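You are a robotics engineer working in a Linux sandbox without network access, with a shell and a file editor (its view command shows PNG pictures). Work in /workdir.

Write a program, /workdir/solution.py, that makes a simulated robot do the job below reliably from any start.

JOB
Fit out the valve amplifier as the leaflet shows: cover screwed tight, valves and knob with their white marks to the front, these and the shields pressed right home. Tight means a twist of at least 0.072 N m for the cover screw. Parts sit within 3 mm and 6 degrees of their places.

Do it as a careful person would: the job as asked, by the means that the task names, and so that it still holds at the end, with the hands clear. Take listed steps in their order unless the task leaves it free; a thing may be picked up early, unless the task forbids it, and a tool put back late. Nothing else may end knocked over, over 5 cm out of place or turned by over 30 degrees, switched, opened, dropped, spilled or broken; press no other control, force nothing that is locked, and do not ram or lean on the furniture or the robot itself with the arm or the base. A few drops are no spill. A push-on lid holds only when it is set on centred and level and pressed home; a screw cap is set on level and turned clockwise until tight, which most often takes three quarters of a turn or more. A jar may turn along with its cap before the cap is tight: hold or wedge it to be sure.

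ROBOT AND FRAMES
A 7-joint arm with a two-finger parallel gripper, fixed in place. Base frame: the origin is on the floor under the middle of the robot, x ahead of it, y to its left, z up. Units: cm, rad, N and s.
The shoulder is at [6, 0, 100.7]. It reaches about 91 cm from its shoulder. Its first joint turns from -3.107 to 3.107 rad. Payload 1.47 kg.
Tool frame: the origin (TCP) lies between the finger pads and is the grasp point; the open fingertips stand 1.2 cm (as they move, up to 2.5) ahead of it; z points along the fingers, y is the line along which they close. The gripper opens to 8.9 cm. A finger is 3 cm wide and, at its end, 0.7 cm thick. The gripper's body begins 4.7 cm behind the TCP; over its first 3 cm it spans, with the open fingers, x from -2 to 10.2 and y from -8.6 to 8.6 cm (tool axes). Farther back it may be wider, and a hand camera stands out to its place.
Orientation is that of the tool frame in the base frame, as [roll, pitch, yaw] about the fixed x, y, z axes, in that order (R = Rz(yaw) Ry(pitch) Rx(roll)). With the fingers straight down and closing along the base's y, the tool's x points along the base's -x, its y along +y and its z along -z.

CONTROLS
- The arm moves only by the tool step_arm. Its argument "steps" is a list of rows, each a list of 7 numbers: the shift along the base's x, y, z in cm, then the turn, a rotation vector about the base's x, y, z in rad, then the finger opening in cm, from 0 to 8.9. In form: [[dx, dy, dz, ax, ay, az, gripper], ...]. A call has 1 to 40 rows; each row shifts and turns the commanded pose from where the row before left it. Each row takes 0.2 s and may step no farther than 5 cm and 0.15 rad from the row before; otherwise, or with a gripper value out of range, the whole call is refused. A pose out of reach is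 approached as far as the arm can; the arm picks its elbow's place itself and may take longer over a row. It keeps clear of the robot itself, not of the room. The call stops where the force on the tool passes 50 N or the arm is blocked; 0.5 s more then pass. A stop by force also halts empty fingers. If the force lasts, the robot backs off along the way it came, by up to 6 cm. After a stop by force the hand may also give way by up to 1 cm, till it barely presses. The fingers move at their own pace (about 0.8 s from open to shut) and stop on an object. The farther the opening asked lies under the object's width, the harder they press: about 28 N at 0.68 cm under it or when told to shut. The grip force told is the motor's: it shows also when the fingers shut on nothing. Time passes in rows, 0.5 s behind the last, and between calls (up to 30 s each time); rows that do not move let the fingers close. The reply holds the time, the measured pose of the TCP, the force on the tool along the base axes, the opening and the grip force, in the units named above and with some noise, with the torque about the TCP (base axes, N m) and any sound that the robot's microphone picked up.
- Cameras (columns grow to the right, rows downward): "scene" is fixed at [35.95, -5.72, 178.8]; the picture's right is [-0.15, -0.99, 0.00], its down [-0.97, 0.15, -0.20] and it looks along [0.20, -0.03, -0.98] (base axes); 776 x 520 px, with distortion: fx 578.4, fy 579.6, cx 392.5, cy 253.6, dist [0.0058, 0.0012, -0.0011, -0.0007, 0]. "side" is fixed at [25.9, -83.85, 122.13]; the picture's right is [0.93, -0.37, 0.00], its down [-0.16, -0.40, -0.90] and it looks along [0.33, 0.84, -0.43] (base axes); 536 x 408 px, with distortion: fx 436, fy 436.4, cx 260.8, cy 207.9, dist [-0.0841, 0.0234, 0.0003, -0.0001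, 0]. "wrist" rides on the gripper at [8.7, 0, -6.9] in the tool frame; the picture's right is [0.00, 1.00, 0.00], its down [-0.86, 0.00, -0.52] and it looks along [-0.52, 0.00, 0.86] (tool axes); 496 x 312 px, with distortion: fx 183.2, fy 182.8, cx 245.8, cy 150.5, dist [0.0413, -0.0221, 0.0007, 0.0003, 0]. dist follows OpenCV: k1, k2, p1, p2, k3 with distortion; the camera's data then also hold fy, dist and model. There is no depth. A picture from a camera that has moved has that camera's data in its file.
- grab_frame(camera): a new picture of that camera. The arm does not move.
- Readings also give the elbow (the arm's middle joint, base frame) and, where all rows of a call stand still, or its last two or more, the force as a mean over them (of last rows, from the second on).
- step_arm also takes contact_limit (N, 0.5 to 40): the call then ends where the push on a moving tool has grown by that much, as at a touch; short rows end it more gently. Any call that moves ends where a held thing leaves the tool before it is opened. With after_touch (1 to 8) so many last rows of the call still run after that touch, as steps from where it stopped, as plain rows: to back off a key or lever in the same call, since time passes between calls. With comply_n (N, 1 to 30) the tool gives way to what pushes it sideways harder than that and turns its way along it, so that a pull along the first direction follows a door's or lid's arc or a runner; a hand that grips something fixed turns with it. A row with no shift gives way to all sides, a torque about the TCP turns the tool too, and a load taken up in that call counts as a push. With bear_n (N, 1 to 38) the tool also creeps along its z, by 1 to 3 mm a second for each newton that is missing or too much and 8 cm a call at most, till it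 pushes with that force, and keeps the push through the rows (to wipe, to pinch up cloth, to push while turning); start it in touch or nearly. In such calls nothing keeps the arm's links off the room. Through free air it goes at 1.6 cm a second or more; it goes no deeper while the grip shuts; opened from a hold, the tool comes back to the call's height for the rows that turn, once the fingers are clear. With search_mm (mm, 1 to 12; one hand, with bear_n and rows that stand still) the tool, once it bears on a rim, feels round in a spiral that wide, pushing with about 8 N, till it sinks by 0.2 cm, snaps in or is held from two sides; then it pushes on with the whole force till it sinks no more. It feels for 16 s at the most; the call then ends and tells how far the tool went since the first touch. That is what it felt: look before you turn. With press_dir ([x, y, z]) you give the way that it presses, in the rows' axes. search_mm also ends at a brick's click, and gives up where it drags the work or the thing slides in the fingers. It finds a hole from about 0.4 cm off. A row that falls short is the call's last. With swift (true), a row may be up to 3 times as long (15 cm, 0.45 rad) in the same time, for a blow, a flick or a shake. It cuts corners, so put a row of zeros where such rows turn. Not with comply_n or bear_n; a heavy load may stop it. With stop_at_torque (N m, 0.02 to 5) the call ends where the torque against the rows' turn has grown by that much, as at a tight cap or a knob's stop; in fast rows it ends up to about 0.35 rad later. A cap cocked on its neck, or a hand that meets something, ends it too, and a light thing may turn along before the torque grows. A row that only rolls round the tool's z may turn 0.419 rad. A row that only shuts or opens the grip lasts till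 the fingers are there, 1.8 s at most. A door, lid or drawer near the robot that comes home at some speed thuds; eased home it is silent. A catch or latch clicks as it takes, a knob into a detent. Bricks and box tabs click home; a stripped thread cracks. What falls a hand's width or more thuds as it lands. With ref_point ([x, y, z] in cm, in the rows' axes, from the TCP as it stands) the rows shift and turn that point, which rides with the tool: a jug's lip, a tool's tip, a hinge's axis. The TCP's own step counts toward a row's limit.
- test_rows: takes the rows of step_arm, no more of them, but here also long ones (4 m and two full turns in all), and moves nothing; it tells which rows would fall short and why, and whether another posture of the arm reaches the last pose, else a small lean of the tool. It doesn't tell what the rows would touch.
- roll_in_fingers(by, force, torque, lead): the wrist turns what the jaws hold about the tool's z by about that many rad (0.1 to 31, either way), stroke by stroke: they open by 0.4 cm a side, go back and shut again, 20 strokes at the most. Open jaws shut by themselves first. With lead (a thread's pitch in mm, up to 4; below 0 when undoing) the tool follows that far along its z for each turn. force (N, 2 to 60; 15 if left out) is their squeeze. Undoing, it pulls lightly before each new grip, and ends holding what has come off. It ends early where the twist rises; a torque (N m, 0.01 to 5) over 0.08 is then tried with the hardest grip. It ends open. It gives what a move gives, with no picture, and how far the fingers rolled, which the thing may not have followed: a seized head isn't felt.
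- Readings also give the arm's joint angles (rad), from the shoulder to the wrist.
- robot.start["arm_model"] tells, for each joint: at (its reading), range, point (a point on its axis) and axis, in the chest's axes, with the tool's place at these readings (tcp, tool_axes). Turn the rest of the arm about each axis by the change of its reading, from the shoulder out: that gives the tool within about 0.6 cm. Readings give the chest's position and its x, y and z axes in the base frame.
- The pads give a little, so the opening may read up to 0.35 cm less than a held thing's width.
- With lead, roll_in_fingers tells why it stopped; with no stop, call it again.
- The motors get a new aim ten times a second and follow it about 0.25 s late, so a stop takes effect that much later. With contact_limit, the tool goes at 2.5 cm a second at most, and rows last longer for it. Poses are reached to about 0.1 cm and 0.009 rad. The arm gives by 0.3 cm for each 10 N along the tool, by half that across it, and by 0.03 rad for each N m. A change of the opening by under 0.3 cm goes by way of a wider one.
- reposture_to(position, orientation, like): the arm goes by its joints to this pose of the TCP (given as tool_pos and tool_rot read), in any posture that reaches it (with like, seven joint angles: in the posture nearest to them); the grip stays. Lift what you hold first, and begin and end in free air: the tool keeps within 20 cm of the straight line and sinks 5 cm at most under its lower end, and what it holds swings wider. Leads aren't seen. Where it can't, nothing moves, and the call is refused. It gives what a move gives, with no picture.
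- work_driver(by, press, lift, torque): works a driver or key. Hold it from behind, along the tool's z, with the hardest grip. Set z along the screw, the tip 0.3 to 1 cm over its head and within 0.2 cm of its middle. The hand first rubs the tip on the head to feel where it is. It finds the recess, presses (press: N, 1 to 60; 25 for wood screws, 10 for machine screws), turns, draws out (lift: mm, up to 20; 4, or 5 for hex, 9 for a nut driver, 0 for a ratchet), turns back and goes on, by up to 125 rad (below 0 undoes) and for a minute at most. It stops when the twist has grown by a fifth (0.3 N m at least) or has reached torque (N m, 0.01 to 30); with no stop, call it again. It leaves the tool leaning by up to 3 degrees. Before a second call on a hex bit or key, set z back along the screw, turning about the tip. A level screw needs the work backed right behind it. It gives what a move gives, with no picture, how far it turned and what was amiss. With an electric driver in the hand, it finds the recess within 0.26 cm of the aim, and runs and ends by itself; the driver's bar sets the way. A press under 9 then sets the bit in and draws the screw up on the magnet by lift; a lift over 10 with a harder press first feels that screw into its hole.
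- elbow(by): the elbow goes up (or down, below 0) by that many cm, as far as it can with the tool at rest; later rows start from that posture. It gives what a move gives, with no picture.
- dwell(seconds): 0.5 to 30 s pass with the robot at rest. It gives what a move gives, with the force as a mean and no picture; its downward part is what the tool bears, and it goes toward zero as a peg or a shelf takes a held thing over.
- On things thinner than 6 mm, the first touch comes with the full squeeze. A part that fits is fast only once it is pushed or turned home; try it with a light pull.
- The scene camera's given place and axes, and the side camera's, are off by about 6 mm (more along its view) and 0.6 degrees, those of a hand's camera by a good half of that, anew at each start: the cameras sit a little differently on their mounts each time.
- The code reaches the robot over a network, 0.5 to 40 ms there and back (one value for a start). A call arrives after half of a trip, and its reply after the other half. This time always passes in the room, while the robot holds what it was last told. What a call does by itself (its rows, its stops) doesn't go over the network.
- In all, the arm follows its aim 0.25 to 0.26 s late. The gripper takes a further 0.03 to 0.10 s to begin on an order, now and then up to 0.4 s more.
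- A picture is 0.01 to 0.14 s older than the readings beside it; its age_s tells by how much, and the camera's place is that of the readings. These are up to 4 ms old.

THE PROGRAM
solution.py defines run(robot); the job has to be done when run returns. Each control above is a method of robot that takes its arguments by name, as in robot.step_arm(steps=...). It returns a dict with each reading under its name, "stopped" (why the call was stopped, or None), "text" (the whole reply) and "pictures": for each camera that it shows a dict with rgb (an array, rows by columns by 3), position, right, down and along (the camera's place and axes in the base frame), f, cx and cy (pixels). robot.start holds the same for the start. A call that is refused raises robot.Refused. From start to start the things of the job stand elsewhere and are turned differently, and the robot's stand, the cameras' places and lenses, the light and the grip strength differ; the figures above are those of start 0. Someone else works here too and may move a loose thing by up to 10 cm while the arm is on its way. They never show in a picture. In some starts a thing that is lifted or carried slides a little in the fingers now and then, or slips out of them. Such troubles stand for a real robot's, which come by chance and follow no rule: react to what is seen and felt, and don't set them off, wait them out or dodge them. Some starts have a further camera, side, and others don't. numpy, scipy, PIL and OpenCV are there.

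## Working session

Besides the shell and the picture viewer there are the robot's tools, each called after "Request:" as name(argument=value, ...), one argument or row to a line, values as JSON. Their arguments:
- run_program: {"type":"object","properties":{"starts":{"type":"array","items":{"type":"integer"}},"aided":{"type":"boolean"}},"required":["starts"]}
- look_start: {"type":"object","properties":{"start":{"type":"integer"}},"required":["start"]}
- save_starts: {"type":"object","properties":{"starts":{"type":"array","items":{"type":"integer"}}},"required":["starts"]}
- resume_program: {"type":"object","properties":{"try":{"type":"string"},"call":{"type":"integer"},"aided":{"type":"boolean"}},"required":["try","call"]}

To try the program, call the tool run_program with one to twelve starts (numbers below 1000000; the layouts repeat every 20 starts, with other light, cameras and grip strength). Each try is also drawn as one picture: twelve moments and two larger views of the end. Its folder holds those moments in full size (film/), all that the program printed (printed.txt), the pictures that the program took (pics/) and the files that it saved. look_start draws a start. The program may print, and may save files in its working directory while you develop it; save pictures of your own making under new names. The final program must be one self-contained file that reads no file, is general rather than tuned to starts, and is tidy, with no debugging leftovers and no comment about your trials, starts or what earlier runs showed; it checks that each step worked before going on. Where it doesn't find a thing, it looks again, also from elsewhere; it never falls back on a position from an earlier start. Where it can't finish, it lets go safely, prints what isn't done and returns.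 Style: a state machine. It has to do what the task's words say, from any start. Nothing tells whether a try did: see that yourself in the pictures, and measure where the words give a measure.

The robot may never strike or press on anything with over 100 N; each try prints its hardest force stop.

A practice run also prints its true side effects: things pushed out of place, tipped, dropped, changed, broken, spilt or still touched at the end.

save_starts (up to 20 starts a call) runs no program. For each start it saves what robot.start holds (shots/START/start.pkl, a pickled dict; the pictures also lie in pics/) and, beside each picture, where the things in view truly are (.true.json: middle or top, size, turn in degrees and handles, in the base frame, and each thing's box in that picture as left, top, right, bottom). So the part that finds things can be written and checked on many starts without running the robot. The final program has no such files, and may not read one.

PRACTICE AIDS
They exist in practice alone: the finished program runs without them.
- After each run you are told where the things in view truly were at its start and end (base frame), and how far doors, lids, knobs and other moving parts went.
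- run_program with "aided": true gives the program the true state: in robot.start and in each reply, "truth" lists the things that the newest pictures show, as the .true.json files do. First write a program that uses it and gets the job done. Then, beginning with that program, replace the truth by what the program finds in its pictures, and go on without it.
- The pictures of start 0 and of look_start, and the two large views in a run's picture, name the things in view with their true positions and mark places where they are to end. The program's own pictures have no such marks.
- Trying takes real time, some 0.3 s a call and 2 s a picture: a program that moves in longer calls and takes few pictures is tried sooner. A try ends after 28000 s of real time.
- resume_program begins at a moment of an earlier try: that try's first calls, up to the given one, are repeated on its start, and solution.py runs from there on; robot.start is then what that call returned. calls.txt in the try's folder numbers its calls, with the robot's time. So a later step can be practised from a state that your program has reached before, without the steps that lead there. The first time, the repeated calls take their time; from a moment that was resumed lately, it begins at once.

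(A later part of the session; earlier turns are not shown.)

```bash
cd /workdir; sed -n 1,360p src/f_job.py
```

```text
# ---------------------------------------------------------------------------------------------------- the job

# Spots that the hand's camera searches: how far beyond the chassis and how far to its left.
SWEEP_SPOTS = ((10, 28), (10, -28), (-6, 30), (-6, -30), (22, -8), (22, 12), (10, 48), (10, -48))
KNOB_TOLERANCE = math.radians(3.5)


class Odds:
    """How likely a hole is at each level offset from its site. Tries that miss it narrow that down."""
    SPOTS = np.stack(np.meshgrid(*[np.arange(-55, 56) * 0.02] * 2), -1)

    def __init__(self, yaw, spread, catch, middle=(0.0, 0.0)):
        """The spread is along the pads and across them; a try that is within catch of the hole finds it."""
        self.catch = catch
        self.odds = (4.0 + (((self.SPOTS - middle) @ rot_z(yaw)[:2, :2] / spread) ** 2).sum(2)) ** -3

    def best(self):
        return self.SPOTS.reshape(-1, 2)[np.argmax(cv2.GaussianBlur(self.odds, (0, 0), 0.5 * self.catch / 0.02))]

    def missed(self, spot, by=0.0, by_less_than=math.inf):
        away = np.linalg.norm(self.SPOTS - spot, axis=2)
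        self.odds[(away < max(by, self.catch)) | (away > by_less_than)] *= 0.15


class State(Enum):
    SURVEY = auto()
    CALIBRATE = auto()
    SWEEP = auto()
    NEXT = auto()
    LOCATE = auto()
    APPROACH = auto()
    GRASP = auto()
    CARRY = auto()
    SET_DOWN = auto()
    FEEL_IN = auto()
    DRIVE = auto()
    PRESS_IN = auto()
    RELEASE = auto()
    PRESS_TOP = auto()
    CHECK = auto()
    TURN_KNOB = auto()
    PUT_BACK = auto()
    SEEK = auto()
    INSPECT = auto()
    SHOVE = auto()
    TUMBLE = auto()
    RECOVER = auto()
    GIVE_UP = auto()
    FINISH = auto()
    DONE = auto()


class Job:
    """The state machine. Each state is a method that does its step, checks it and names the next state."""
    TRIES = 10

    def __init__(self, robot):
        self.robot, self.world, self.arm = robot, World(), Arm(robot)
        self.kin = Kinematics(robot.start)
        self.planner, self.eyes = Planner(self.kin, self.world), Eyes(robot, self.arm, self.world)
        self.steps, self.undone = list(STEPS), []
        self.surveys, self.troubles, self.shifts, self.calibrated = 0, 0, 0, False
        self.scene = None       # the newest picture of the fixed camera
        self.picture = None     # the newest picture of the part over its place
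        self.part = None        # the part in work, as it last stood
        self.astray = False     # whether it stands badly at its place and is to be taken again
        self.lost = None        # where it was last known to be, while it is lost
        self.spots = []         # where it is to be looked for, and how far round each spot
        self.cramped = False    # whether the hand has had no room at it where it lies
        self.shoving = None     # the hand's pose behind it there, and the shift that will free it
        self.hold = None        # how it is to sit, or sits, in the fingers
        self.holding = False
        self.bias = None        # a hold as the camera showed it, and as it was
        self.yaw = 0.0          # the part's yaw at its place

    @property
    def action(self):
        return self.steps[0][0]

    @property
    def place(self):
        return self.steps[0][1]

    @property
    def site(self):
        return self.part.foot if self.action == 'put back' else self.world.site(self.place)

    def run(self, state=State.SURVEY):
        while state is not State.DONE:
            self.planner.whim = 0.7 * self.troubles
            try:
                state = getattr(self, state.name.lower())()
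            except (Trouble, self.robot.Refused) as trouble:
                print(f'{state.name.lower()}: {trouble}')
                self.troubles += 1
                last_resort = {State.GIVE_UP: State.FINISH, State.FINISH: State.DONE}
                state = last_resort.get(state, State.RECOVER if self.troubles < self.TRIES else State.GIVE_UP)
        if self.undone:
            print('Not done: ' + ', '.join(f'{action} the {place.name}' for action, place in self.undone))
        else:
            print('The amplifier is fitted out.')

    # ------------------------------------------------------------------------------------------------ moves

    def go(self, pose):
        """Go to a pose by a path that keeps clear."""
        spheres = hand_spheres(max(self.arm.gap, self.arm.opening))
        if self.holding:
            spheres = np.r_[spheres, self.hold.spheres()]
        path = self.planner.route(self.arm.pose, self.arm.joints[6], pose, spheres, self.hold.kind if self.holding else None)
        if path is None:
            raise NoWay('there is no clear way')
        arrived = self.arm.follow(path)
        row = int(np.argmin(np.linalg.norm(path[:, :3] - self.arm.position, axis=1)))
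        if self.holding:        # a slip is felt some rows late
            self.check_grip(path[max(row - 4, 0), :3])
        if not arrived:
            reason = self.arm.reply['stopped'] or 'out of reach'
            self.arm.line(path[max(row - 2, 0)], pace=1.0, touch=15.0)
            raise Trouble(f'the arm was stopped on its way: {reason}')

    def go_to_see(self, spot, height, side=None, slant=0.4):
        """Bring the hand's camera over a spot; tells whether that could be done."""
        try:
            self.go(self.planner.view(spot, self.arm.pose, height, side, slant))
        except NoWay:
            return False
        return True

    def rise_to(self, z):
        """Go straight up till the TCP is at least that high."""
        self.arm.line(shifted(self.arm.pose, UP * max(z - self.arm.position[2], 0.3)), pace=1.5)

    def park(self, choice=0):
        """Draw the arm back to where it hides least of the work from the fixed camera, or to the next best place."""
        data, here = self.robot.start['pictures']['scene'], self.kin.polar(self.arm.pose, self.arm.joints[6])
        eye, along = np.array(data['position']), np.array(data['along'])
        middle = eye + along * (BENCH_Z - eye[2]) / along[2] if self.world.chassis is None else self.world.chassis.foot
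        azimuth = self.kin.azimuth(middle)
        sights = unit(middle + np.outer(np.arange(-40, 41, 10), rot_z(azimuth)[:, 1]) - eye)

        def in_the_way(polar):
            wrist = self.kin.from_polar(polar)[:3] + UP * 25.0
            return np.maximum(16.0 - np.linalg.norm(np.cross(wrist - eye, sights), axis=1), 0).sum() + abs(polar[0] - here[0])

        parks = sorted((np.array([azimuth + side, 30.0, BENCH_Z + 31.0, np.clip(here[3], -1.7, 1.7), 0.0])
                        for side in (-0.9, 0.0, 0.9)), key=in_the_way)
        park = parks[choice % len(parks)]
        if self.calibrated:
            self.go(self.kin.from_polar(park))
        elif not self.arm.follow(self.planner.between([here, park])):
            raise Trouble('the arm cannot draw back')
        self.raise_elbow()

    def raise_elbow(self):
        """In free air, bring an elbow that has drifted aside back to where the planner takes it to be."""
        joints = self.kin.solve(self.arm.pose[None])[0][0]
        if 0.15 < np.abs(joints - self.arm.joints)[3:].max() < 1.5 and abs(joints[6]) < MAX_ROLL + 0.2:
            self.arm.reposture(joints)

    def check_grip(self, last_seen=None):
        if abs(self.arm.gap - self.hold.width + 0.1) > 0.35:
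            if self.holding:
                self.lost = self.arm.position if last_seen is None else last_seen
            self.holding = False
            raise Trouble(f'the {self.hold.kind} is not in the fingers')

    def foot_height(self):
        """Height of the held part's foot over its site."""
        return self.arm.at(self.hold.foot)[2] - self.site[2]

    def foot_offset(self):
        """How far the held part's foot is off its site, along x and y."""
        return (self.arm.at(self.hold.foot) - self.site)[:2]

    def over(self, height, offset=(0.0, 0.0), twist=0.0):
        """The hand pose that has the held part's foot that high over its site."""
        return self.hold.pose(self.site + np.r_[offset, height], self.yaw + twist)

    def poise(self, offset):
        """Bring the held part down its site's axis, to just over where it meets; tells whether it touched nothing."""
        arm, place = self.arm, self.place
        high = place.clear > place.meet + 0.5 and self.foot_height() > place.clear - 1.0
        if self.foot_height() < place.meet + 0.2:
            arm.line(shifted(arm.pose, UP * (place.meet + 0.4 - self.foot_height())), pace=0.3, touch=12.0)
        for gate in [place.clear + 0.5] * bool(high) + [place.meet + 0.4]:
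            if not arm.line(self.over(gate, offset), pace=0.4, touch=3.0):
                return False
            arm.align(self.over(gate, offset), self.hold.foot, 0.06)
        return True

    def lower(self, offset=(0.0, 0.0)):
        """Lower the held part until it touches."""
        if self.poise(offset):
            self.arm.line(self.over(self.place.home - 0.6, offset), pace=0.12, touch=3.0)

    def push(self, offset, limits):
        """Press in small steps until the part snaps home or resists, then ease off. The limits hold outside and inside.

        Till it touches, the part is kept on its aim; from then on the hand goes where the seat leads it."""
        arm, place, touched = self.arm, self.place, False
        for _ in range(60):
            depth = place.meet - self.foot_height()
            if arm.snapped or self.foot_height() < place.home - 0.5 or arm.load > np.interp(depth, (0.1, 0.5), limits):
                break
            touched = touched or arm.load > 1.5 or depth > 0.3
            down = DOWN * (0.12 if arm.load < 4.0 else 0.08)
            if touched:
                arm.give_way(down, self.hold.foot if self.holding else None)
            else:
                arm.nudge(down + 0.6 * np.r_[offset - self.foot_offset(), 0.0])
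        arm.nudge(UP * GIVE * max(arm.load - 1.0, 0.0))

    def run_down(self, weight):
        """Load the screwdriver and let it run while it sinks; tells whether the screw has got tight."""
        arm, spot, stalls, sunk = self.arm, self.foot_offset(), 0, math.inf
        for _ in range(8):
            if arm.load - weight < 4.5:
                arm.nudge(np.r_[0.7 * (spot - self.foot_offset()), -0.08])      # under load the arm creeps sideways
        while sunk > 0.08 or stalls == 1:
            before = self.foot_height()
            stalls = stalls + 1 if arm.run_screwdriver() else 0
            self.check_grip()
            sunk = before - self.foot_height()
            if stalls > 1 or (stalls and self.foot_height() < self.place.home + 0.15):
                return True
        return False

    def look_holding(self):
        """Measure how the part sits in the fingers; returns the picture, less what the part hides."""
        picture = self.eyes.hand()
        seen = self.eyes.held(picture, self.hold)
        if seen is not None:
            seen = seen.moved(*self.bias)
            if seen.kind != 'tool' or math.dist(seen.foot, self.hold.foot) > 0.25:      # its far tip is measured roughly
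                self.hold = seen
        self.eyes.mask(picture, self.hold.spheres())
        return picture

    def follow_chassis(self, seen, doubt):
        """Take over a new measure of the chassis if it differs by more than its doubt; tells whether it did."""
        place = self.place
        moved = math.dist(seen.point(place.u, place.v, DECK), self.world.site(place)) > doubt
        if moved or abs(wrap(seen.yaw - self.world.chassis.yaw)) > 0.1 * doubt:
            self.world.chassis = seen
        return seen is self.world.chassis

    def step_done(self):
        self.steps.pop(0)
        self.troubles, self.shifts = 0, 0
        return State.NEXT

    def take_again(self, part, reason):
        """The part stands badly at its place, and counts as a loose one again."""
        self.world.fitted.remove(self.place)
        self.world.loose.append(part)
        self.part, self.astray = part, True
        raise Trouble(reason)

    # ----------------------------------------------------------------------------------------------- states

    def survey(self):
        """Find the chassis and the loose things with the fixed camera."""
        self.park(self.surveys)
        self.surveys += 1
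        self.scene = self.eyes.fixed()
        if self.calibrated:
            chassis = self.eyes.refind_chassis(self.scene)
            if chassis is not None:
                self.follow_chassis(chassis, 1.0)
        else:
            chassis = find_chassis(self.scene, self.scene.on_level(self.scene.centre, self.world.bench), 55.0)
            if chassis is None:
                raise Trouble('the chassis is not in sight')
            self.world.chassis = chassis
        self.eyes.take_stock(self.scene, self.world.chassis.foot, 55.0)
        return State.SWEEP if self.calibrated else State.CALIBRATE

    def calibrate(self):
        """Measure the chassis and the hand camera's mount from three views, then correct the fixed camera."""
        sign, pictures = math.copysign(1.0, -self.arm.joints[6]), []
        for yaw, tilt in ((1.7 * sign, -0.1), (0.0, 0.35), (-1.7 * sign, 0.2)):
            target = self.world.chassis.point(-1.5, 0.0, DECK)
            self.go(self.planner.view(target, self.arm.pose, 21.0, yaws=[yaw], tilts=[tilt]))
            pictures.append(self.eyes.hand())
        chassis = find_chassis(pictures[1], self.world.chassis.foot, 14.0)
        if chassis is None:
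            raise Trouble('the chassis is not where it was seen')
        self.eyes.mount, self.world.chassis, miss = calibrate(pictures, chassis, self.eyes.mount)
        if miss > 0.4:
            raise Trouble('the views of the chassis do not agree')
        self.calibrated = True
        self.eyes.correct(self.scene)
        self.eyes.take_stock(self.scene, self.world.chassis.foot, 55.0)
        return State.SWEEP

    def sweep(self):
        """Search round the chassis with the hand's camera for what is still missing."""
        world = self.world
        needed = {HOLDER.get(place.kind, place.kind) for _, place in self.steps}
        outward = rot_z(self.kin.azimuth(world.chassis.foot))
        small = [thing.foot for thing in world.loose if thing.kind in ('cover', 'shield', 'block', 'knob')]
        middle = np.mean(small or [world.chassis.foot], axis=0)
        spots = [world.chassis.foot + outward @ (*spot, 0.0) for spot in SWEEP_SPOTS]
        for spot in sorted(spots, key=lambda spot: math.dist(spot, middle)):
            if not any(map(world.lacks, needed)):
                break
            self.rise_to(world.bench + 29.0)
            if self.go_to_see(spot, 42.0):
                self.eyes.take_stock(self.eyes.hand(), spot, 24.0)
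        return State.NEXT

    def next(self):
        if not self.steps:
            return State.FINISH
        if self.holding:
            return State.PUT_BACK if self.action == 'put back' else State.TUMBLE if self.hold.kind in FALLEN else State.CARRY
        if self.action == 'put back':
            self.undone.append(self.steps[0])
            return self.step_done()
        if self.place in self.world.fitted:
            return State.CHECK
        if self.lost is not None and self.place.kind in WAYS:
            return State.SEEK
        return State.APPROACH if self.astray else State.LOCATE

    def locate(self):
        """Look at where a part of the kind should stand, from several sides if need be, and choose the part and its hold."""
        kind = self.place.kind
        height, slant = (22.0, 0.7) if kind in VALVES else (42.0, 0.4) if kind == 'tool' else (27.0, 0.4)
        self.arm.opening = 8.9
        self.raise_elbow()
        for aim in sorted(self.world.of_kind(kind), key=lambda thing: math.dist(thing.foot, self.arm.position)):
            front = aim.yaw if kind in VALVES else self.kin.azimuth(aim.foot) + math.pi
            for side in (front if kind in (*VALVES, 'tool') else None, front + 0.8, front - 0.8, front + 1.7, front - 1.7):
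                if not self.go_to_see(aim.foot, height, side, slant):
                    continue
                picture = self.eyes.hand()
                fresh = self.eyes.take_stock(picture, aim.foot, 17.0)
                offers = [thing for holder in fresh for thing in [holder, *self.world.contents(holder)] if thing.kind == kind]
                if kind == 'tool' and not offers:       # from close by it may hide its stand
                    offers = [aim]
                seen = [self.eyes.part(picture, offer, 0.9 if kind == 'tool' else 0.35) for offer in offers]
                parts = [part for part, whole in seen if whole]
                options = [(*self.planner.choose_hold(part, self.place), part) for part in parts]
                if options:
                    _, self.hold, self.part = min(options, key=lambda option: option[0])
                    if self.hold is None:
                        raise Trouble(f'the hand has no room at the {kind}')
                    return State.APPROACH
        self.world.doubt(HOLDER.get(kind, kind))
        if kind in WAYS and self.troubles > 1:      # it may have been knocked over
            return State.SEEK
        raise Trouble(f'no {kind} is found')

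    def approach(self):
        """Hover at the part and measure it from close by."""
        self.arm.opening = self.hold.opening
```

```bash
cd /workdir; sed -n 360,700p src/f_job.py
```

```text
        self.arm.opening = self.hold.opening
        self.go(self.planner.hover(self.hold.pose(self.part.foot, self.part.yaw), self.part))
        seen, _ = self.eyes.part(self.eyes.hand(), self.part, 0.6)
        if seen is None or math.dist(seen.foot, self.part.foot) > 0.5 or abs(wrap(seen.yaw - self.part.yaw)) > 0.3:
            raise Trouble(f'the {self.part.kind} no longer stands as it did')
        self.part = seen
        return State.GRASP

    def grasp(self):
        """Go in, shut the fingers and draw the part out."""
        arm, part = self.arm, self.part
        grasp = self.hold.pose(part.foot, part.yaw)
        arm.line(self.planner.hover(grasp, part))
        arrived = arm.line(grasp, touch=4.0)
        self.cramped = not arrived and arm.position[2] - grasp[2] > self.hold.spare_depth()
        if self.cramped:
            raise Trouble(f'the hand touched something on its way to the {part.kind}')
        if arrived:
            arm.align(grasp, np.array([0.0, 0.0, 1.5]), 0.08)
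        arm.fingers(self.hold.width - 1.0)
        self.check_grip()
        self.hold = replace(self.hold, foot=arm.axes.T @ (part.foot - arm.position) * [1, 0, 1])
        seen = self.eyes.held(self.eyes.hand(), self.hold)
        if seen is not None and abs((seen.top() - self.hold.top()) @ tool_axes(0.0, self.hold.lean)[0]) > 0.8:
            raise Trouble(f'the {part.kind} has been moved')
        # Little of the knob or the screwdriver shows in the fingers, so only changes from this view will count.
        self.bias = (seen if seen and part.kind in ('knob', 'tool') else self.hold, self.hold)
        self.holding, self.astray, self.lost, arm.snapped = True, False, None, False
        self.world.take(part)
        free = arm.line(shifted(grasp, UP * self.world.pull_out(part)), pace=0.6, touch=20.0)
        self.check_grip()
        if not free:
            raise Trouble(f'the {part.kind} does not come free')
        return State.NEXT

    def carry(self):
        """Bring the part over its place, and look at how it sits in the fingers and where the chassis is."""
        self.yaw, _ = self.planner.choose_yaw(self.hold, self.place)
        for _ in range(3):
            self.go(self.over(self.place.clear + 2.0))
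            former = self.hold
            self.picture = self.look_holding()
            chassis = self.eyes.fit_chassis(self.picture, self.world.chassis)
            moved = chassis.score > CHASSIS_FIT and self.follow_chassis(chassis, 0.45)
            if not moved and math.dist(former.foot, self.hold.foot) < 0.4 and abs(former.spin - self.hold.spin) < 0.07:
                break
        return {'cover': State.SET_DOWN, 'screw': State.FEEL_IN, 'tool': State.DRIVE}.get(self.place.kind, State.PRESS_IN)

    def set_down(self):
        """Lower the cover to the deck, and centre it on its posts from just above."""
        self.lower()
        rest = self.foot_height()
        if abs(rest) > 0.4:
            raise Trouble('the cover does not come down on the deck')
        self.arm.align(self.over(rest + 0.1), self.hold.foot, 0.025)
        self.check_grip()
        return State.RELEASE

    def feel_in(self):
        """Peck with the screw until it is in the cover's hole, then slide it over the post until it drops in."""
        arm, place = self.arm, self.place
        cover = fit_thing(self.picture, self.world.at_home(PLACES[0]), 0.6, 0.1)
        hole = self.world.hole_offset(cover, place) * (cover.score > 0.5)       # the fingers may hide the cover
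        spread = (0.16, 0.11)       # the screw leans most easily along the pads
        in_cover = Odds(arm.pose[3], spread, 0.13, hole * max(1 - 0.06 / max(np.linalg.norm(hole), 1e-6), 0))
        in_post = Odds(arm.pose[3], spread, 0.08)
        arm.line(self.over(place.clear + 0.5, in_cover.best()), touch=3.0)
        for _ in range(20):
            if self.foot_height() > POST + 0.1:
                arm.align(self.over(place.meet + 0.25, in_cover.best()), self.hold.foot, 0.05)
                arm.line(self.over(place.home - 0.2, in_cover.best()), pace=0.1, touch=2.5)
            else:
                arm.bear(2.5, rows=7, slide=in_post.best() - self.foot_offset())
            if self.foot_height() < POST - 0.15:
                break
            (in_cover if self.foot_height() > POST + 0.1 else in_post).missed(self.foot_offset())
        if self.foot_height() > place.home + 0.15:
            arm.bear(3.0, rows=10)
        self.check_grip()
        if not -0.25 < self.foot_height() - place.home < 0.4 or np.linalg.norm(self.foot_offset()) > 0.4:
            raise Trouble(f'the {place.name} does not drop into its post')
        return State.RELEASE

    def drive(self):
        """Feel for the screw's recess with the bit, and run the screw down until the twist has reached its mark."""
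        arm, place = self.arm, self.place
        arm.nudge(np.zeros(3))
        odds, weight = Odds(arm.pose[3], (0.25, 0.14), 0.17), arm.load
        for _ in range(10):
            self.lower(odds.best())
            spot, on_head = self.foot_offset(), self.foot_height() > place.home + 0.15
            tight = self.run_down(weight)
            arm.line(shifted(arm.pose, UP * (place.clear + 0.6 - self.foot_height())), pace=0.3)
            if tight:
                return self.step_done()
            odds.missed(spot, *((0.0, 0.65) if on_head else (0.4,)))
            self.look_holding()
        raise Trouble(f'the {place.name} does not get tight')

    def press_in(self):
        """Set the part on its socket or shaft and press until it snaps home, or at least stands well in."""
        odds, yaw, keyed = Odds(self.arm.pose[3], (0.12, 0.08), 0.15), self.yaw, self.place.kind in VALVES
        for twist in (0.0, 0.09, -0.09, 0.0, 0.0, 0.0, 0.16, -0.16):
            self.yaw = yaw + twist * keyed
            spot = odds.best() if self.yaw == yaw else np.zeros(2)
            self.poise(spot)
            self.push(spot, (9.0, 16.0) if keyed else (7.0, 11.0))
            self.check_grip()
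            if self.yaw == yaw:
                odds.missed(self.foot_offset())
            if not self.arm.snapped:
                self.look_holding()
            if self.arm.snapped or self.foot_height() < self.place.meet - 0.6:
                return State.RELEASE
        raise Trouble(f'the {self.place.name} does not go in')

    def let_go(self, part):
        self.arm.fingers(self.hold.opening)
        self.holding = False
        self.rise_to(part.foot[2] + KINDS[part.kind].height + 5.0)

    def release(self):
        self.world.fitted.append(self.place)
        self.let_go(self.world.at_home(self.place))
        return State.CHECK if self.arm.snapped or self.place.kind in ('cover', 'screw') else State.PRESS_TOP

    def press_top(self):
        """Press on a part that is in but not home with the shut fingertips."""
        grip, self.hold = self.hold, self.planner.choose_press(self.hold, self.place, self.yaw)
        self.arm.fingers(0.0)
        self.arm.line(self.over(self.place.meet + 0.8))
        self.lower()
        self.push(np.zeros(2), (14.0, 28.0))
        part = Thing(grip.kind, self.site + UP * self.foot_height(), self.yaw)
        self.rise_to(self.arm.position[2] + 4.0)
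        self.hold = grip
        if not self.arm.snapped:
            self.take_again(part, f'the {self.place.name} does not snap home')
        return State.CHECK

    def check(self):
        """Look at the part in its place. A valve or shield that has snapped in is home, and can only face the right way."""
        place, home = self.place, self.world.at_home(self.place)
        if place.kind in VALVES or place.kind == 'shield':
            return self.step_done()
        seen, whole = self.eyes.part(self.eyes.hand(), home, 0.5)
        if not whole:
            self.go(self.planner.view(home.foot, self.arm.pose, 20.0, side=self.troubles * 2.0))
            seen, whole = self.eyes.part(self.eyes.hand(), home, 0.5)
        if not whole:
            raise Trouble(f'the {place.name} does not show at its place')
        if place.kind == 'cover' and max(np.linalg.norm(self.world.hole_offset(seen, head)) for head in HEADS) > 0.22:
            self.take_again(replace(seen, yaw=self.yaw + wrap(seen.yaw - home.yaw)), 'the cover is off its posts')
        if place.kind == 'knob' and abs(wrap(seen.yaw - home.yaw)) > KNOB_TOLERANCE:
            self.part = replace(home, yaw=seen.yaw)
            return State.TURN_KNOB
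        return self.step_done()

    def turn_knob(self):
        """Take the knob again and turn its mark to the front."""
        arm, knob = self.arm, self.part
        error = wrap(knob.yaw - self.yaw)
        arm.opening = self.hold.opening
        self.go(self.over(self.place.clear + 2.0))
        if arm.line(self.over(self.place.home + 0.15), touch=4.0):
            arm.align(self.over(self.place.home + 0.15), self.hold.foot, 0.06)
            arm.fingers(self.hold.width - 1.0)
            arm.line(self.over(self.place.home + 0.15, twist=-error))
        self.let_go(knob)
        self.troubles += 1
        return State.CHECK if self.troubles < self.TRIES else State.GIVE_UP

    def put_back(self):
        """Stand the held part where it came from; if that is a holder, look first whether it has been moved."""
        arm, world, place = self.arm, self.world, self.place
        self.yaw = self.part.yaw
        if self.part.hole is not None and self.troubles % 4 < 3:
            kind, number = self.part.hole
            former, = world.of_kind(kind)
            short = self.hold.hidden_ahead(15.0) + 3.0 * (self.troubles % 4)
            self.go(self.over(15.0, -short * rot_z(self.yaw - self.hold.spin)[:2, 0]))
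            found = self.eyes.take_stock(self.look_holding(), former.foot, 14.0, [kind])
            if not found:
                raise Trouble(f'the {kind} is not in sight')
            foot = found[0].point(*HOLES[kind][number][1:])
            if math.dist(foot, self.part.foot) > 0.5:
                self.part = replace(self.part, foot=foot, yaw=self.part.yaw + wrap(found[0].yaw - former.yaw))
                self.yaw = self.part.yaw
        self.go(self.over(place.clear + 1.5))
        odds = Odds(arm.pose[3], (0.4, 0.25), 0.45)
        for _ in range(5):
            self.lower(odds.best())
            odds.missed(self.foot_offset())
            if self.part.hole is not None and self.foot_height() > 0.6:
                arm.feel_round()
            self.check_grip()
            if abs(self.foot_height()) < 0.6:
                self.let_go(self.part)
                world.restore(self.part)
                return self.step_done()
        raise Trouble(f'the {place.name} does not go back')

    def seek(self):
        """List where a lost part may be: where the fixed camera shows something new, or else round where it was lost."""
        world, kind = self.world, self.place.kind
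        near = next((thing.foot for thing in world.of_kind(kind)), self.site) if self.lost is None else self.lost
        world.loose = [thing for thing in world.loose
                       if thing.kind not in WAYS[kind] or (thing.score and not thing.is_like(self.part))]
        self.park(self.troubles // 3)
        self.scene = self.eyes.fixed()
        self.eyes.take_stock(self.scene, near, 25.0, [other for other in ('shield', 'block', 'knob') if other != kind])
        reach = min(1.5 * KINDS[kind].width, 7.0)
        spots = self.eyes.novelties(self.scene, kind, near, 2 + self.troubles // 2)
        self.spots = [(spot, reach) for spot in spots if world.away(spot) < 12.0]
        self.spots.insert(1, (world.ground(near[None])[0], 2 * reach))
        return State.INSPECT

    def inspect(self):
        """Look at the next of those spots from four sides. If the part is there, choose a hold for the way that it lies."""
        world, kind = self.world, self.place.kind
        spot, reach = self.spots.pop(0)
        self.arm.opening = 8.9
        self.raise_elbow()
        height = 17.0 + max(KINDS[way].height for way in WAYS[kind])
        sides = self.kin.azimuth(spot) + np.array([2.3, 0.8, -0.8, -2.3]) * math.copysign(1.0, -self.arm.joints[6])
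        pictures = [self.eyes.hand() for side in sides + 0.3 * (self.troubles % 3 - 1) if self.go_to_see(spot, height, side, 0.7)]
        guesses = [thing for thing in world.seats(kind) if math.dist(thing.foot[:2], spot[:2]) < reach + 2.0]
        part = Hunt(pictures, world).find(kind, spot, reach, guesses) if len(pictures) > 1 else Thing(kind, spot)
        self.found = part
        if part.score < Hunt.PROOF[kind]:
            if self.spots:
                return State.INSPECT
            raise Trouble(f'the lost {kind} is not found')
        if math.dist(part.foot[:2], spot[:2]) > 5.0:
            self.spots.insert(0, (part.foot, 3.5))
            return State.INSPECT
        marks = [mark for picture in pictures if (mark := self.eyes.mark(picture, part.kind, part.foot, np.eye(3))) is not None]
        part.yaw = min(marks, key=lambda mark: np.abs(wrap(np.array(marks) - mark)).sum(), default=part.yaw)
        cost, self.hold, self.part = self.planner.choose_take(part, self.place)
        self.lost = part.foot
        self.shoving = self.planner.choose_shove(self.part, self.place) if cost > MAKESHIFT or self.cramped else None
        world.loose.append(self.part)
        if self.shoving:
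            return State.SHOVE
        if self.hold is None:
            raise Trouble(f'the hand has no room at the {part.kind}')
        self.arm.opening = self.hold.opening
        self.go(self.planner.hover(self.hold.pose(self.part.foot, self.part.yaw), self.part))
        self.raise_elbow()
        return State.GRASP

    def shove(self):
        """Shove a part that the hand cannot take to where there is more room, with the shut fingertips."""
        arm, (pose, shift), self.cramped = self.arm, self.shoving, False
        arm.opening = 0.0
        self.go(shifted(pose, UP * (KINDS[self.part.kind].height + 2.0)))
        self.raise_elbow()
        if not arm.line(pose, touch=4.0) and arm.position[2] > pose[2] + 1.0:
            raise Trouble(f'the hand touched something on its way behind the {self.part.kind}')
        arm.line(shifted(arm.pose, shift + RUN_UP * unit(shift)), pace=0.4, touch=5.0)
        arm.line(shifted(arm.pose, -0.6 * unit(shift)), touch=5.0)
        return self.look_again(self.part.foot + shift)

    def look_again(self, spot):
        """Rise from a fallen part that has been moved to a spot, and inspect it there."""
        self.rise_to(self.world.bench + 17.0)
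        self.world.loose = [thing for thing in self.world.loose if thing is not self.part]
        self.lost, self.spots, self.shifts = spot, [(spot, 3.5)], self.shifts + 1
        if self.shifts % 4 == 0:
            raise Trouble(f'the {self.place.name} does not stand up')
        return State.INSPECT

    def tumble(self):
        """Set a fallen part down on free ground, a quarter turn nearer to upright."""
        _, spot, rest = self.planner.choose_rest(self.hold, self.arm.position)
        if spot is None:
            raise Trouble(f'there is no room to set the {self.hold.kind} down')
        self.go(shifted(rest, UP * 2.5))
        self.raise_elbow()
        self.arm.line(shifted(rest, DOWN * 1.5), pace=0.2, touch=3.0)
        self.check_grip()
        if self.arm.position[2] > rest[2] + 1.5:
            raise Trouble(f'something is in the way of the {self.hold.kind}')
        self.let_go(self.part)
        return self.look_again(spot)

    def recover(self):
        """Get clear, look at the chassis or the whole bench anew, and take up the step again."""
        arm = self.arm
        if self.holding:
            self.check_grip()
            free = not arm.snapped and arm.line(shifted(arm.pose, UP * max(self.place.clear + 2.0 - self.foot_height(), 0.3)),
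                                                pace=0.3, touch=20.0)
            if not free and self.action == 'fit' and np.linalg.norm(self.foot_offset()) < 0.6:
                return State.RELEASE
            self.rise_to(arm.position[2] + self.world.bench + 18.0 - arm.at(self.hold.foot)[2])
            chassis = self.eyes.refind_chassis(self.look_holding())
            if chassis is not None:
                self.follow_chassis(chassis, 0.45)
            return State.NEXT
        arm.fingers(max(arm.opening, arm.gap + 1.4))
        if self.part is not None and math.dist(arm.position[:2], self.part.foot[:2]) < 4.0:
            arm.line(max(arm.pose, self.planner.hover(arm.pose, self.part), key=lambda pose: pose[2]))
        self.rise_to(self.world.bench + 20.0)
        return State.NEXT if self.calibrated and (self.troubles % 2 or self.lost is not None) else State.SURVEY

    def give_up(self):
        """Leave the rest undone. What is held goes back where it stood or, failing that, is set down where it is."""
        self.undone += [step for step in self.steps if step not in self.undone]
        if self.holding and self.action != 'put back':
            self.steps, self.troubles = [('put back', way_back(self.place.name, self.hold.kind))], 0
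            return State.RECOVER
        if self.holding:
            self.arm.line(shifted(self.arm.pose, UP * (self.world.bench - 0.5 - self.arm.at(self.hold.foot)[2])), touch=3.0)
            self.arm.fingers(self.hold.opening)
            self.holding = False
        return State.FINISH

    def finish(self):
        """Leave the hand open and clear of the work."""
        self.rise_to(self.world.bench + 26.0)
        self.park()
        return State.DONE


def run(robot):
    Job(robot).run()
```

```bash
cd /workdir; python3 - <<'E'
import subprocess,glob
cur=''.join(open(f).read() for f in sorted(glob.glob('src/[a-z]_*.py')))
open('/tmp/cur.py','w').write(cur)
E
diff /tmp/cur.py runs/049_start172/solution.py | head -220
```

```text
225,226c225
<         lowest = 1.0 if snug and kind == 'lying shield' else 0.3
<         tips = rot_z(-spin)[:, 0] * aside * (shape.half[0] + 0.3) + UP * max(shape.grip_at - depth * cosine, lowest + 1.5 * sine)
---
>         tips = rot_z(-spin)[:, 0] * aside * (shape.half[0] + 0.3) + UP * max(shape.grip_at - depth * cosine, 0.3 + 1.5 * sine)
277,281d275
<     def spare_depth(self):
<         """How far short of this hold the fingers may stop and still get a grip on a fallen part."""
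<         lowest = (self.axes().T @ ((0.0, 0.0, tip_length(self.width)) - self.foot))[2] - 1.5 * abs(math.sin(self.lean))
<         return KINDS[self.kind].grip_at - lowest - (0.5 if 'lying' in self.kind else 1.5) if self.kind in FALLEN else -math.inf
< 
315d308
< RUN_UP = 0.9            # how far behind a part the fingers come down to shove it
539,558c532,541
<     def choose_shove(self, thing, place):
<         """A pose of the shut hand behind a hemmed-in part and a shift that gives the part more room, or None.
< 
<         A part that can roll is only shoved lengthwise."""
<         shape, prisms, spheres = KINDS[thing.kind], self.world.prisms_at(thing), hand_spheres(0.0)
<         outline = np.array([thing.point(u, v) for u, v in square(1.0, 5)[:, :2] * np.add(shape.half, 0.7 * shape.radius)])
<         turns = np.array(list(itertools.product(thing.yaw + np.radians(np.arange(-180, 180, 30)), LEANS)))
<         axes = tool_axes(*turns.T)
<         tcps = np.outer(0.5 + 1.5 * np.abs(np.sin(turns[:, 1])), UP) - 2.5 * axes[:, :, 2]
<         centres = tcps[:, None] + np.einsum('nij,kj->nki', axes, spheres[:, :3])
<         girths = np.sqrt(np.maximum(spheres[:, 3] ** 2 - np.maximum(centres[..., 2] - shape.height, 0.0) ** 2, 0.0))
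<         options, best = [], (2 * MAKESHIFT, None)
<         for quarter, length in itertools.product(range(0, 4, 2 if 'lying' in thing.kind else 1), (2.0, 4.0, 6.0, 8.0)):
<             way = rot_z(thing.yaw + quarter * math.pi / 2)[:, 0]
<             gaps = prism_gaps(outline + np.linspace(0.0, length, 9)[:, None, None] * way, prisms[prisms[:, 6] > thing.foot[2]]).min(1)
<             if (gaps > np.minimum(gaps[0], 0.0) - 0.3).all() and self.world.bears(thing.foot + length * way):
<                 behind = shape.half[quarter % 2] + shape.radius + RUN_UP + np.where(girths > 0, centres @ way + girths, -9.0).max(1)
<                 poses = np.c_[thing.foot + tcps - np.outer(behind, way), turns]
<                 down, along = (poses[:, None] + np.outer((0.0, 0.4, 1.0), np.r_[end, 0, 0]) for end in (8.0 * UP, (length + RUN_UP) * way))
<                 costs = self.cost(down, spheres, np.r_[prisms, [thing.prism()]]) + self.cost(along, spheres, prisms)
---
>     def choose_drag(self, thing, place):
>         """The shut fingertips on a hemmed-in part and a shift that gives it more room, or None. One that can roll goes lengthwise."""
>         shape, prisms, options, best = KINDS[thing.kind], self.world.prisms_at(thing), [], (2 * MAKESHIFT, None)
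>         outline = np.array([thing.point(u, v) for u, v, _ in square(1.0, 5) * (*np.add(shape.half, 0.7 * shape.radius), 0.0)])
>         holds = [Hold.press(thing.kind, *angles) for angles in itertools.product(LEANS, np.radians(np.arange(-180, 180, 30)))]
>         poses = np.array([hold.pose(thing.foot, thing.yaw) for hold in holds])
>         for angle, length in itertools.product(np.radians(np.arange(0, 360, 180 if 'lying' in thing.kind else 20)), (2, 4, 6, 8)):
>             shift = length * rot_z(thing.yaw + angle)[:, 0]
>             gaps = prism_gaps(outline + np.linspace(0.0, 1.0, 9)[:, None, None] * shift, prisms[prisms[:, 6] > thing.foot[2]]).min(1)
>             if (gaps > np.minimum(gaps[0], 0.0) - 0.2).all() and self.world.bears(thing.foot + shift):
560,562c543,546
<                 costs += 6.0 * turns[:, 1] ** 2 + behind + crowding[-1] - crowding[0] + length
<                 options.append((0.3 * costs.min(), poses[np.argmin(costs)], length * way))
<         for cost, pose, shift in sorted(options, key=lambda option: option[0])[:6]:
---
>                 stages = np.c_[[UP * 5.0, np.zeros(3), shift, shift + UP * 5.0], np.zeros((4, 2))]
>                 costs = self.cost(poses[:, None] + stages, hand_spheres(0.0), prisms) + 6.0 * poses[:, 4] ** 2
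>                 options.append((0.3 * (costs.min() + crowding[-1] - crowding[0] + length), holds[np.argmin(costs)], shift))
>         for cost, hold, shift in sorted(options, key=lambda option: option[0])[:6]:
564c548
<             best = min(best, (cost, (pose, shift)), key=lambda option: option[0])
---
>             best = min(best, (cost, (hold, shift)), key=lambda option: option[0])
1384,1388c1368,1370
<         scores = np.zeros((len(yaws), len(feet)))
<         for picture in self.pictures:
<             if math.dist(picture.place, feet.mean(0)) > 4.0 + KINDS[kind].height:
<                 in_sight = ~is_hidden(feet + UP * KINDS[kind].height, picture.place, self.prisms)
<                 scores += np.array([evidence(picture, kind, feet, yaw) for yaw in yaws]) * in_sight / len(self.pictures)
---
>         in_sight = [~is_hidden(feet + UP * KINDS[kind].height, picture.place, self.prisms) for picture in self.pictures]
>         scores = np.array([sum(evidence(picture, kind, feet, yaw) * say for picture, say in zip(self.pictures, in_sight))
>                            for yaw in yaws]) / len(self.pictures)
1505c1487
<         """Press straight down with a force, sliding sideways at first."""
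---
>         """Press straight down with a force, sliding sideways in all but the last four rows."""
1507c1489
<         steps[:3, :2] = np.divide(slide, 3)
---
>         steps[:-4, :2] = np.divide(slide, rows - 4)
1571c1553
<     def novelties(self, picture, part, near, count):
---
>     def novelties(self, part, near, count):
1573c1555
<         world, size = self.world, KINDS[part].width / 2
---
>         picture, world, size = self.fixed(), self.world, KINDS[part].width / 2
1733c1715
<     SHOVE = auto()
---
>     DRAG = auto()
1758c1740
<         self.shoving = None     # the hand's pose behind it there, and the shift that will free it
---
>         self.slide = None       # how it is to be dragged from there
2059,2060c2041
<         arrived = arm.line(grasp, touch=4.0)
<         self.cramped = not arrived and arm.position[2] - grasp[2] > self.hold.spare_depth()
---
>         self.cramped = not arm.line(grasp, touch=4.0)
2063,2064c2044
<         if arrived:
<             arm.align(grasp, np.array([0.0, 0.0, 1.5]), 0.08)
---
>         arm.align(grasp, np.array([0.0, 0.0, 1.5]), 0.08)
2253a2234
>         self.arm.opening = 8.9
2255,2256d2235
<         self.scene = self.eyes.fixed()
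<         self.eyes.take_stock(self.scene, near, 25.0, [other for other in ('shield', 'block', 'knob') if other != kind])
2258,2259c2237
<         spots = self.eyes.novelties(self.scene, kind, near, 2 + self.troubles // 2)
<         self.spots = [(spot, reach) for spot in spots if world.away(spot) < 12.0]
---
>         self.spots = [(spot, reach) for spot in self.eyes.novelties(kind, near, 2 + self.troubles // 2) if world.away(spot) < 12.0]
2267d2244
<         self.arm.opening = 8.9
2286c2263,2265
<         self.shoving = self.planner.choose_shove(self.part, self.place) if cost > MAKESHIFT or self.cramped else None
---
>         if (cost > MAKESHIFT or self.cramped) and (drag := self.planner.choose_drag(self.part, self.place)):
>             self.hold, self.slide = drag
>             return State.DRAG
2288,2289d2266
<         if self.shoving:
<             return State.SHOVE
2297,2299c2274,2277
<     def shove(self):
<         """Shove a part that the hand cannot take to where there is more room, with the shut fingertips."""
<         arm, (pose, shift), self.cramped = self.arm, self.shoving, False
---
>     def drag(self):
>         """Press the shut fingertips on a part that the hand cannot take, and draw it to where there is more room."""
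>         arm, part, self.cramped = self.arm, self.part, False
>         pose = self.hold.pose(part.foot, part.yaw)
2301c2279
<         self.go(shifted(pose, UP * (KINDS[self.part.kind].height + 2.0)))
---
>         self.go(shifted(pose, UP * 5.0))
2303,2307c2281,2285
<         if not arm.line(pose, touch=4.0) and arm.position[2] > pose[2] + 1.0:
<             raise Trouble(f'the hand touched something on its way behind the {self.part.kind}')
<         arm.line(shifted(arm.pose, shift + RUN_UP * unit(shift)), pace=0.4, touch=5.0)
<         arm.line(shifted(arm.pose, -0.6 * unit(shift)), touch=5.0)
<         return self.look_again(self.part.foot + shift)
---
>         arm.line(shifted(pose, DOWN * 0.8), pace=0.3, touch=3.0)
>         if arm.position[2] > pose[2] + 0.8:
>             raise Trouble(f'the hand touched something on its way to the {part.kind}')
>         arm.bear(5.0, rows=20, slide=self.slide[:2])
>         return self.look_again(part.foot + self.slide)
2312c2290
<         self.world.loose = [thing for thing in self.world.loose if thing is not self.part]
---
>         self.arm.opening = 8.9
2372a2351,2496
> 
> 
> # ---- development wrapper
> import pickle, time, traceback
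> np.set_printoptions(precision=2, suppress=True, linewidth=220)
> NAMES = {'amplifier chassis': 'chassis', 'transformer cover': 'cover', 'cover screw': 'screw', 'volume knob': 'knob', 'rectifier valve': 'rectifier', 'driver valve': 'driver', 'power valve': 'power', 'valve shield': 'shield', 'valve rack': 'rack', 'cover screw block': 'block', 'blue screwdriver block': 'stand', 'electric cross screwdriver': 'tool'}
> PLAIN = ('t', 'tool_pos', 'tool_rot', 'force', 'mean force', 'moment', 'finger_gap', 'gripper_force', 'joint angles', 'elbow', 'chest position', 'chest axes', "joints allow a turn about the tool's z of")
> class Spy:
>     def __init__(s, robot):
>         s.r, s.start, s.Refused, s.log, s.job, s.state, s.truth, s.n = robot, robot.start, robot.Refused, [], None, '', [], 0
>     def __getattr__(s, name):
>         def call(**kw):
>             d = getattr(s.r, name)(**kw); s.n += 1; j = s.job
>             if name == 'grab_frame':
>                 s.truth = d.get('truth', [])
>                 s.log.append(dict(n=s.n, state=s.state, step=(j.action, j.place.name) if j.steps else None, nsteps=len(j.steps), cam=kw['camera'], pic=d['pictures'][kw['camera']], truth=s.truth,
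>                                   reply={k: v for k, v in j.arm.reply.items() if k not in ('pictures', 'truth', 'arm_model')}, mount=j.eyes.mount.copy(), holding=j.holding, yaw=j.yaw, opening=j.arm.opening, snapped=j.arm.snapped,
>                                   hold=j.hold and vars(j.hold).copy(), part=j.part and vars(j.part).copy(), chassis=j.world.chassis and vars(j.world.chassis).copy(), bias=j.bias and [vars(b).copy() for b in j.bias], visited=list(j.world.visited),
>                                   loose=[vars(t).copy() for t in j.world.loose], emptied=set(j.world.emptied), fitted=[p.name for p in j.world.fitted], corr=j.eyes.first and (j.eyes.first.place, j.eyes.first.axes), lost=j.lost, troubles=j.troubles, spot=vars(s).get('spot')))
>             else:
>                 extra = [l for l in d['text'].split('\n') if l.split(':')[0] not in PLAIN and 'so far' not in l]
>                 feel = not (j.hold and j.hold.kind in FALLEN) and s.state in ('feel_in', 'press_in', 'press_top', 'drive', 'put_back', 'set_down', 'turn_knob') and j.steps and ('contact_limit' in kw or 'bear_n' in kw or 'mean force' in d and len(kw['steps']) == 3)
>                 if feel:
>                     print(f"      #{s.n} foot", np.array(d['tool_pos']) + Rotation.from_euler('xyz', d['tool_rot']).apply(j.hold.foot) - j.site, 'bear' if 'bear_n' in kw else 'line' if 'contact_limit' in kw else 'nudge', d.get('mean force', d['force']), f"Mz={d['moment'][2]} gap={d['finger_gap']}", [e[:40] for e in extra] or '')
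>                 elif extra or VERBOSE:
>                     print(f"      #{s.n} {name} { {k: v for k, v in kw.items() if k not in ('steps', 'press_dir', 'like', 'position', 'orientation')} } t={d['t']} p={d['tool_pos']} F={d.get('mean force', d['force'])} gap={d['finger_gap']} gf={d['gripper_force']}", [e[:90] for e in extra])
>             return d
>         return call
>     def true(s, kind, near):
>         best = None
>         for x in s.truth:
>             if NAMES.get(x['name']) == kind:
>                 h = {'chassis': 11.0, 'tool': 30.6}.get(kind, KINDS[kind].height)
>                 t = Thing(kind, np.array([*x['centre'][:2], x['centre'][2] - h / 2]), wrap(math.radians(x['yaw'] + {'chassis': 90, 'knob': -90}.get(kind, 0))), x['tilt'])
>                 if best is None or math.dist(t.foot, near) < math.dist(best.foot, near): best = t
>         return best
>     def cmp(s, tag, t):
>         g = s.true(t.kind, t.foot)
>         e = wrap(t.yaw - g.yaw) if g else 0
>         if t.kind in ('cover', 'block', 'stand'): e = wrap(2 * e) / 2
>         if t.kind == 'tool': e = wrap(4 * e) / 4
>         if t.kind in ('screw', 'shield'): e = 0
>         print(f'   {tag} {t.kind} {t.foot} s={t.score:.2f}', f'err {t.foot - g.foot} yaw {math.degrees(e):.1f} tilt {g.score}' if g else 'no truth')
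> class DevJob(Job):
>     pass
> def traced(name):
>     def state(self):
>         spy = self.robot; spy.state = name; t0 = time.process_time()
>         if name != 'next': print(f"#{spy.n} t={self.arm.reply['t']} {name} {self.place.name if self.steps else ''}")
>         place = self.place if self.steps else None
>         if name == 'inspect': spy.spot = (spy.n, *self.spots[0]); self.found = None
>         try: out = getattr(Job, name)(self)
>         finally:
>             if name == 'inspect' and self.found is not None:
>                 f = self.found; c = f.foot + UP * KINDS[f.kind].height / 2
>                 x = min((x for x in spy.truth if NAMES.get(x['name']) == place.kind), key=lambda x: math.dist(x['centre'], c), default=None)
>                 print(f'  INSPECT spot {spy.spot[1]} {spy.spot[2]} -> {f.kind} {f.foot} yaw {math.degrees(f.yaw):.0f} s={f.score:.1f}', x and f"err {c - x['centre']} tilt {x['tilt']} yaw {x['yaw']}", f'cpu {time.process_time() - t0:.1f}')
>         if name == 'seek': print('  SEEK lost', self.lost, 'spots', [p for p, _ in self.spots], 'true', [x['centre'] for x in spy.truth if NAMES.get(x['name']) == place.kind])
>         if name == 'inspect' and out is State.GRASP: print(f'   hold {self.hold.foot} lean {math.degrees(self.hold.lean):.1f} spin {math.degrees(self.hold.spin):.1f}')
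>         if name == 'calibrate': print('   mount', np.round(self.eyes.mount, 3).tolist()); spy.cmp('', self.world.chassis)
>         if name in ('survey', 'calibrate', 'sweep'): print('   ', [(t.kind, np.round(t.foot[:2], 1).tolist(), round(t.score, 2)) for t in self.world.loose])
>         if name in ('locate', 'approach'): spy.cmp('', self.part)
>         if name in ('locate', 'grasp', 'carry'): print(f'   hold {self.hold.foot} lean {math.degrees(self.hold.lean):.1f} spin {math.degrees(self.hold.spin):.1f}')
>         if name == 'carry':
>             A = self.arm.axes @ self.hold.axes(); h = {'tool': 30.6}.get(self.hold.kind, KINDS[self.hold.kind].height) / 2
>             spy.cmp('in hand', Thing(self.hold.kind, self.arm.at(self.hold.foot) + h * (A[:, 2] - UP), math.atan2(A[1, 0], A[0, 0])))
>             spy.cmp('fit', self.eyes.fit_chassis(self.picture, self.world.chassis))
```

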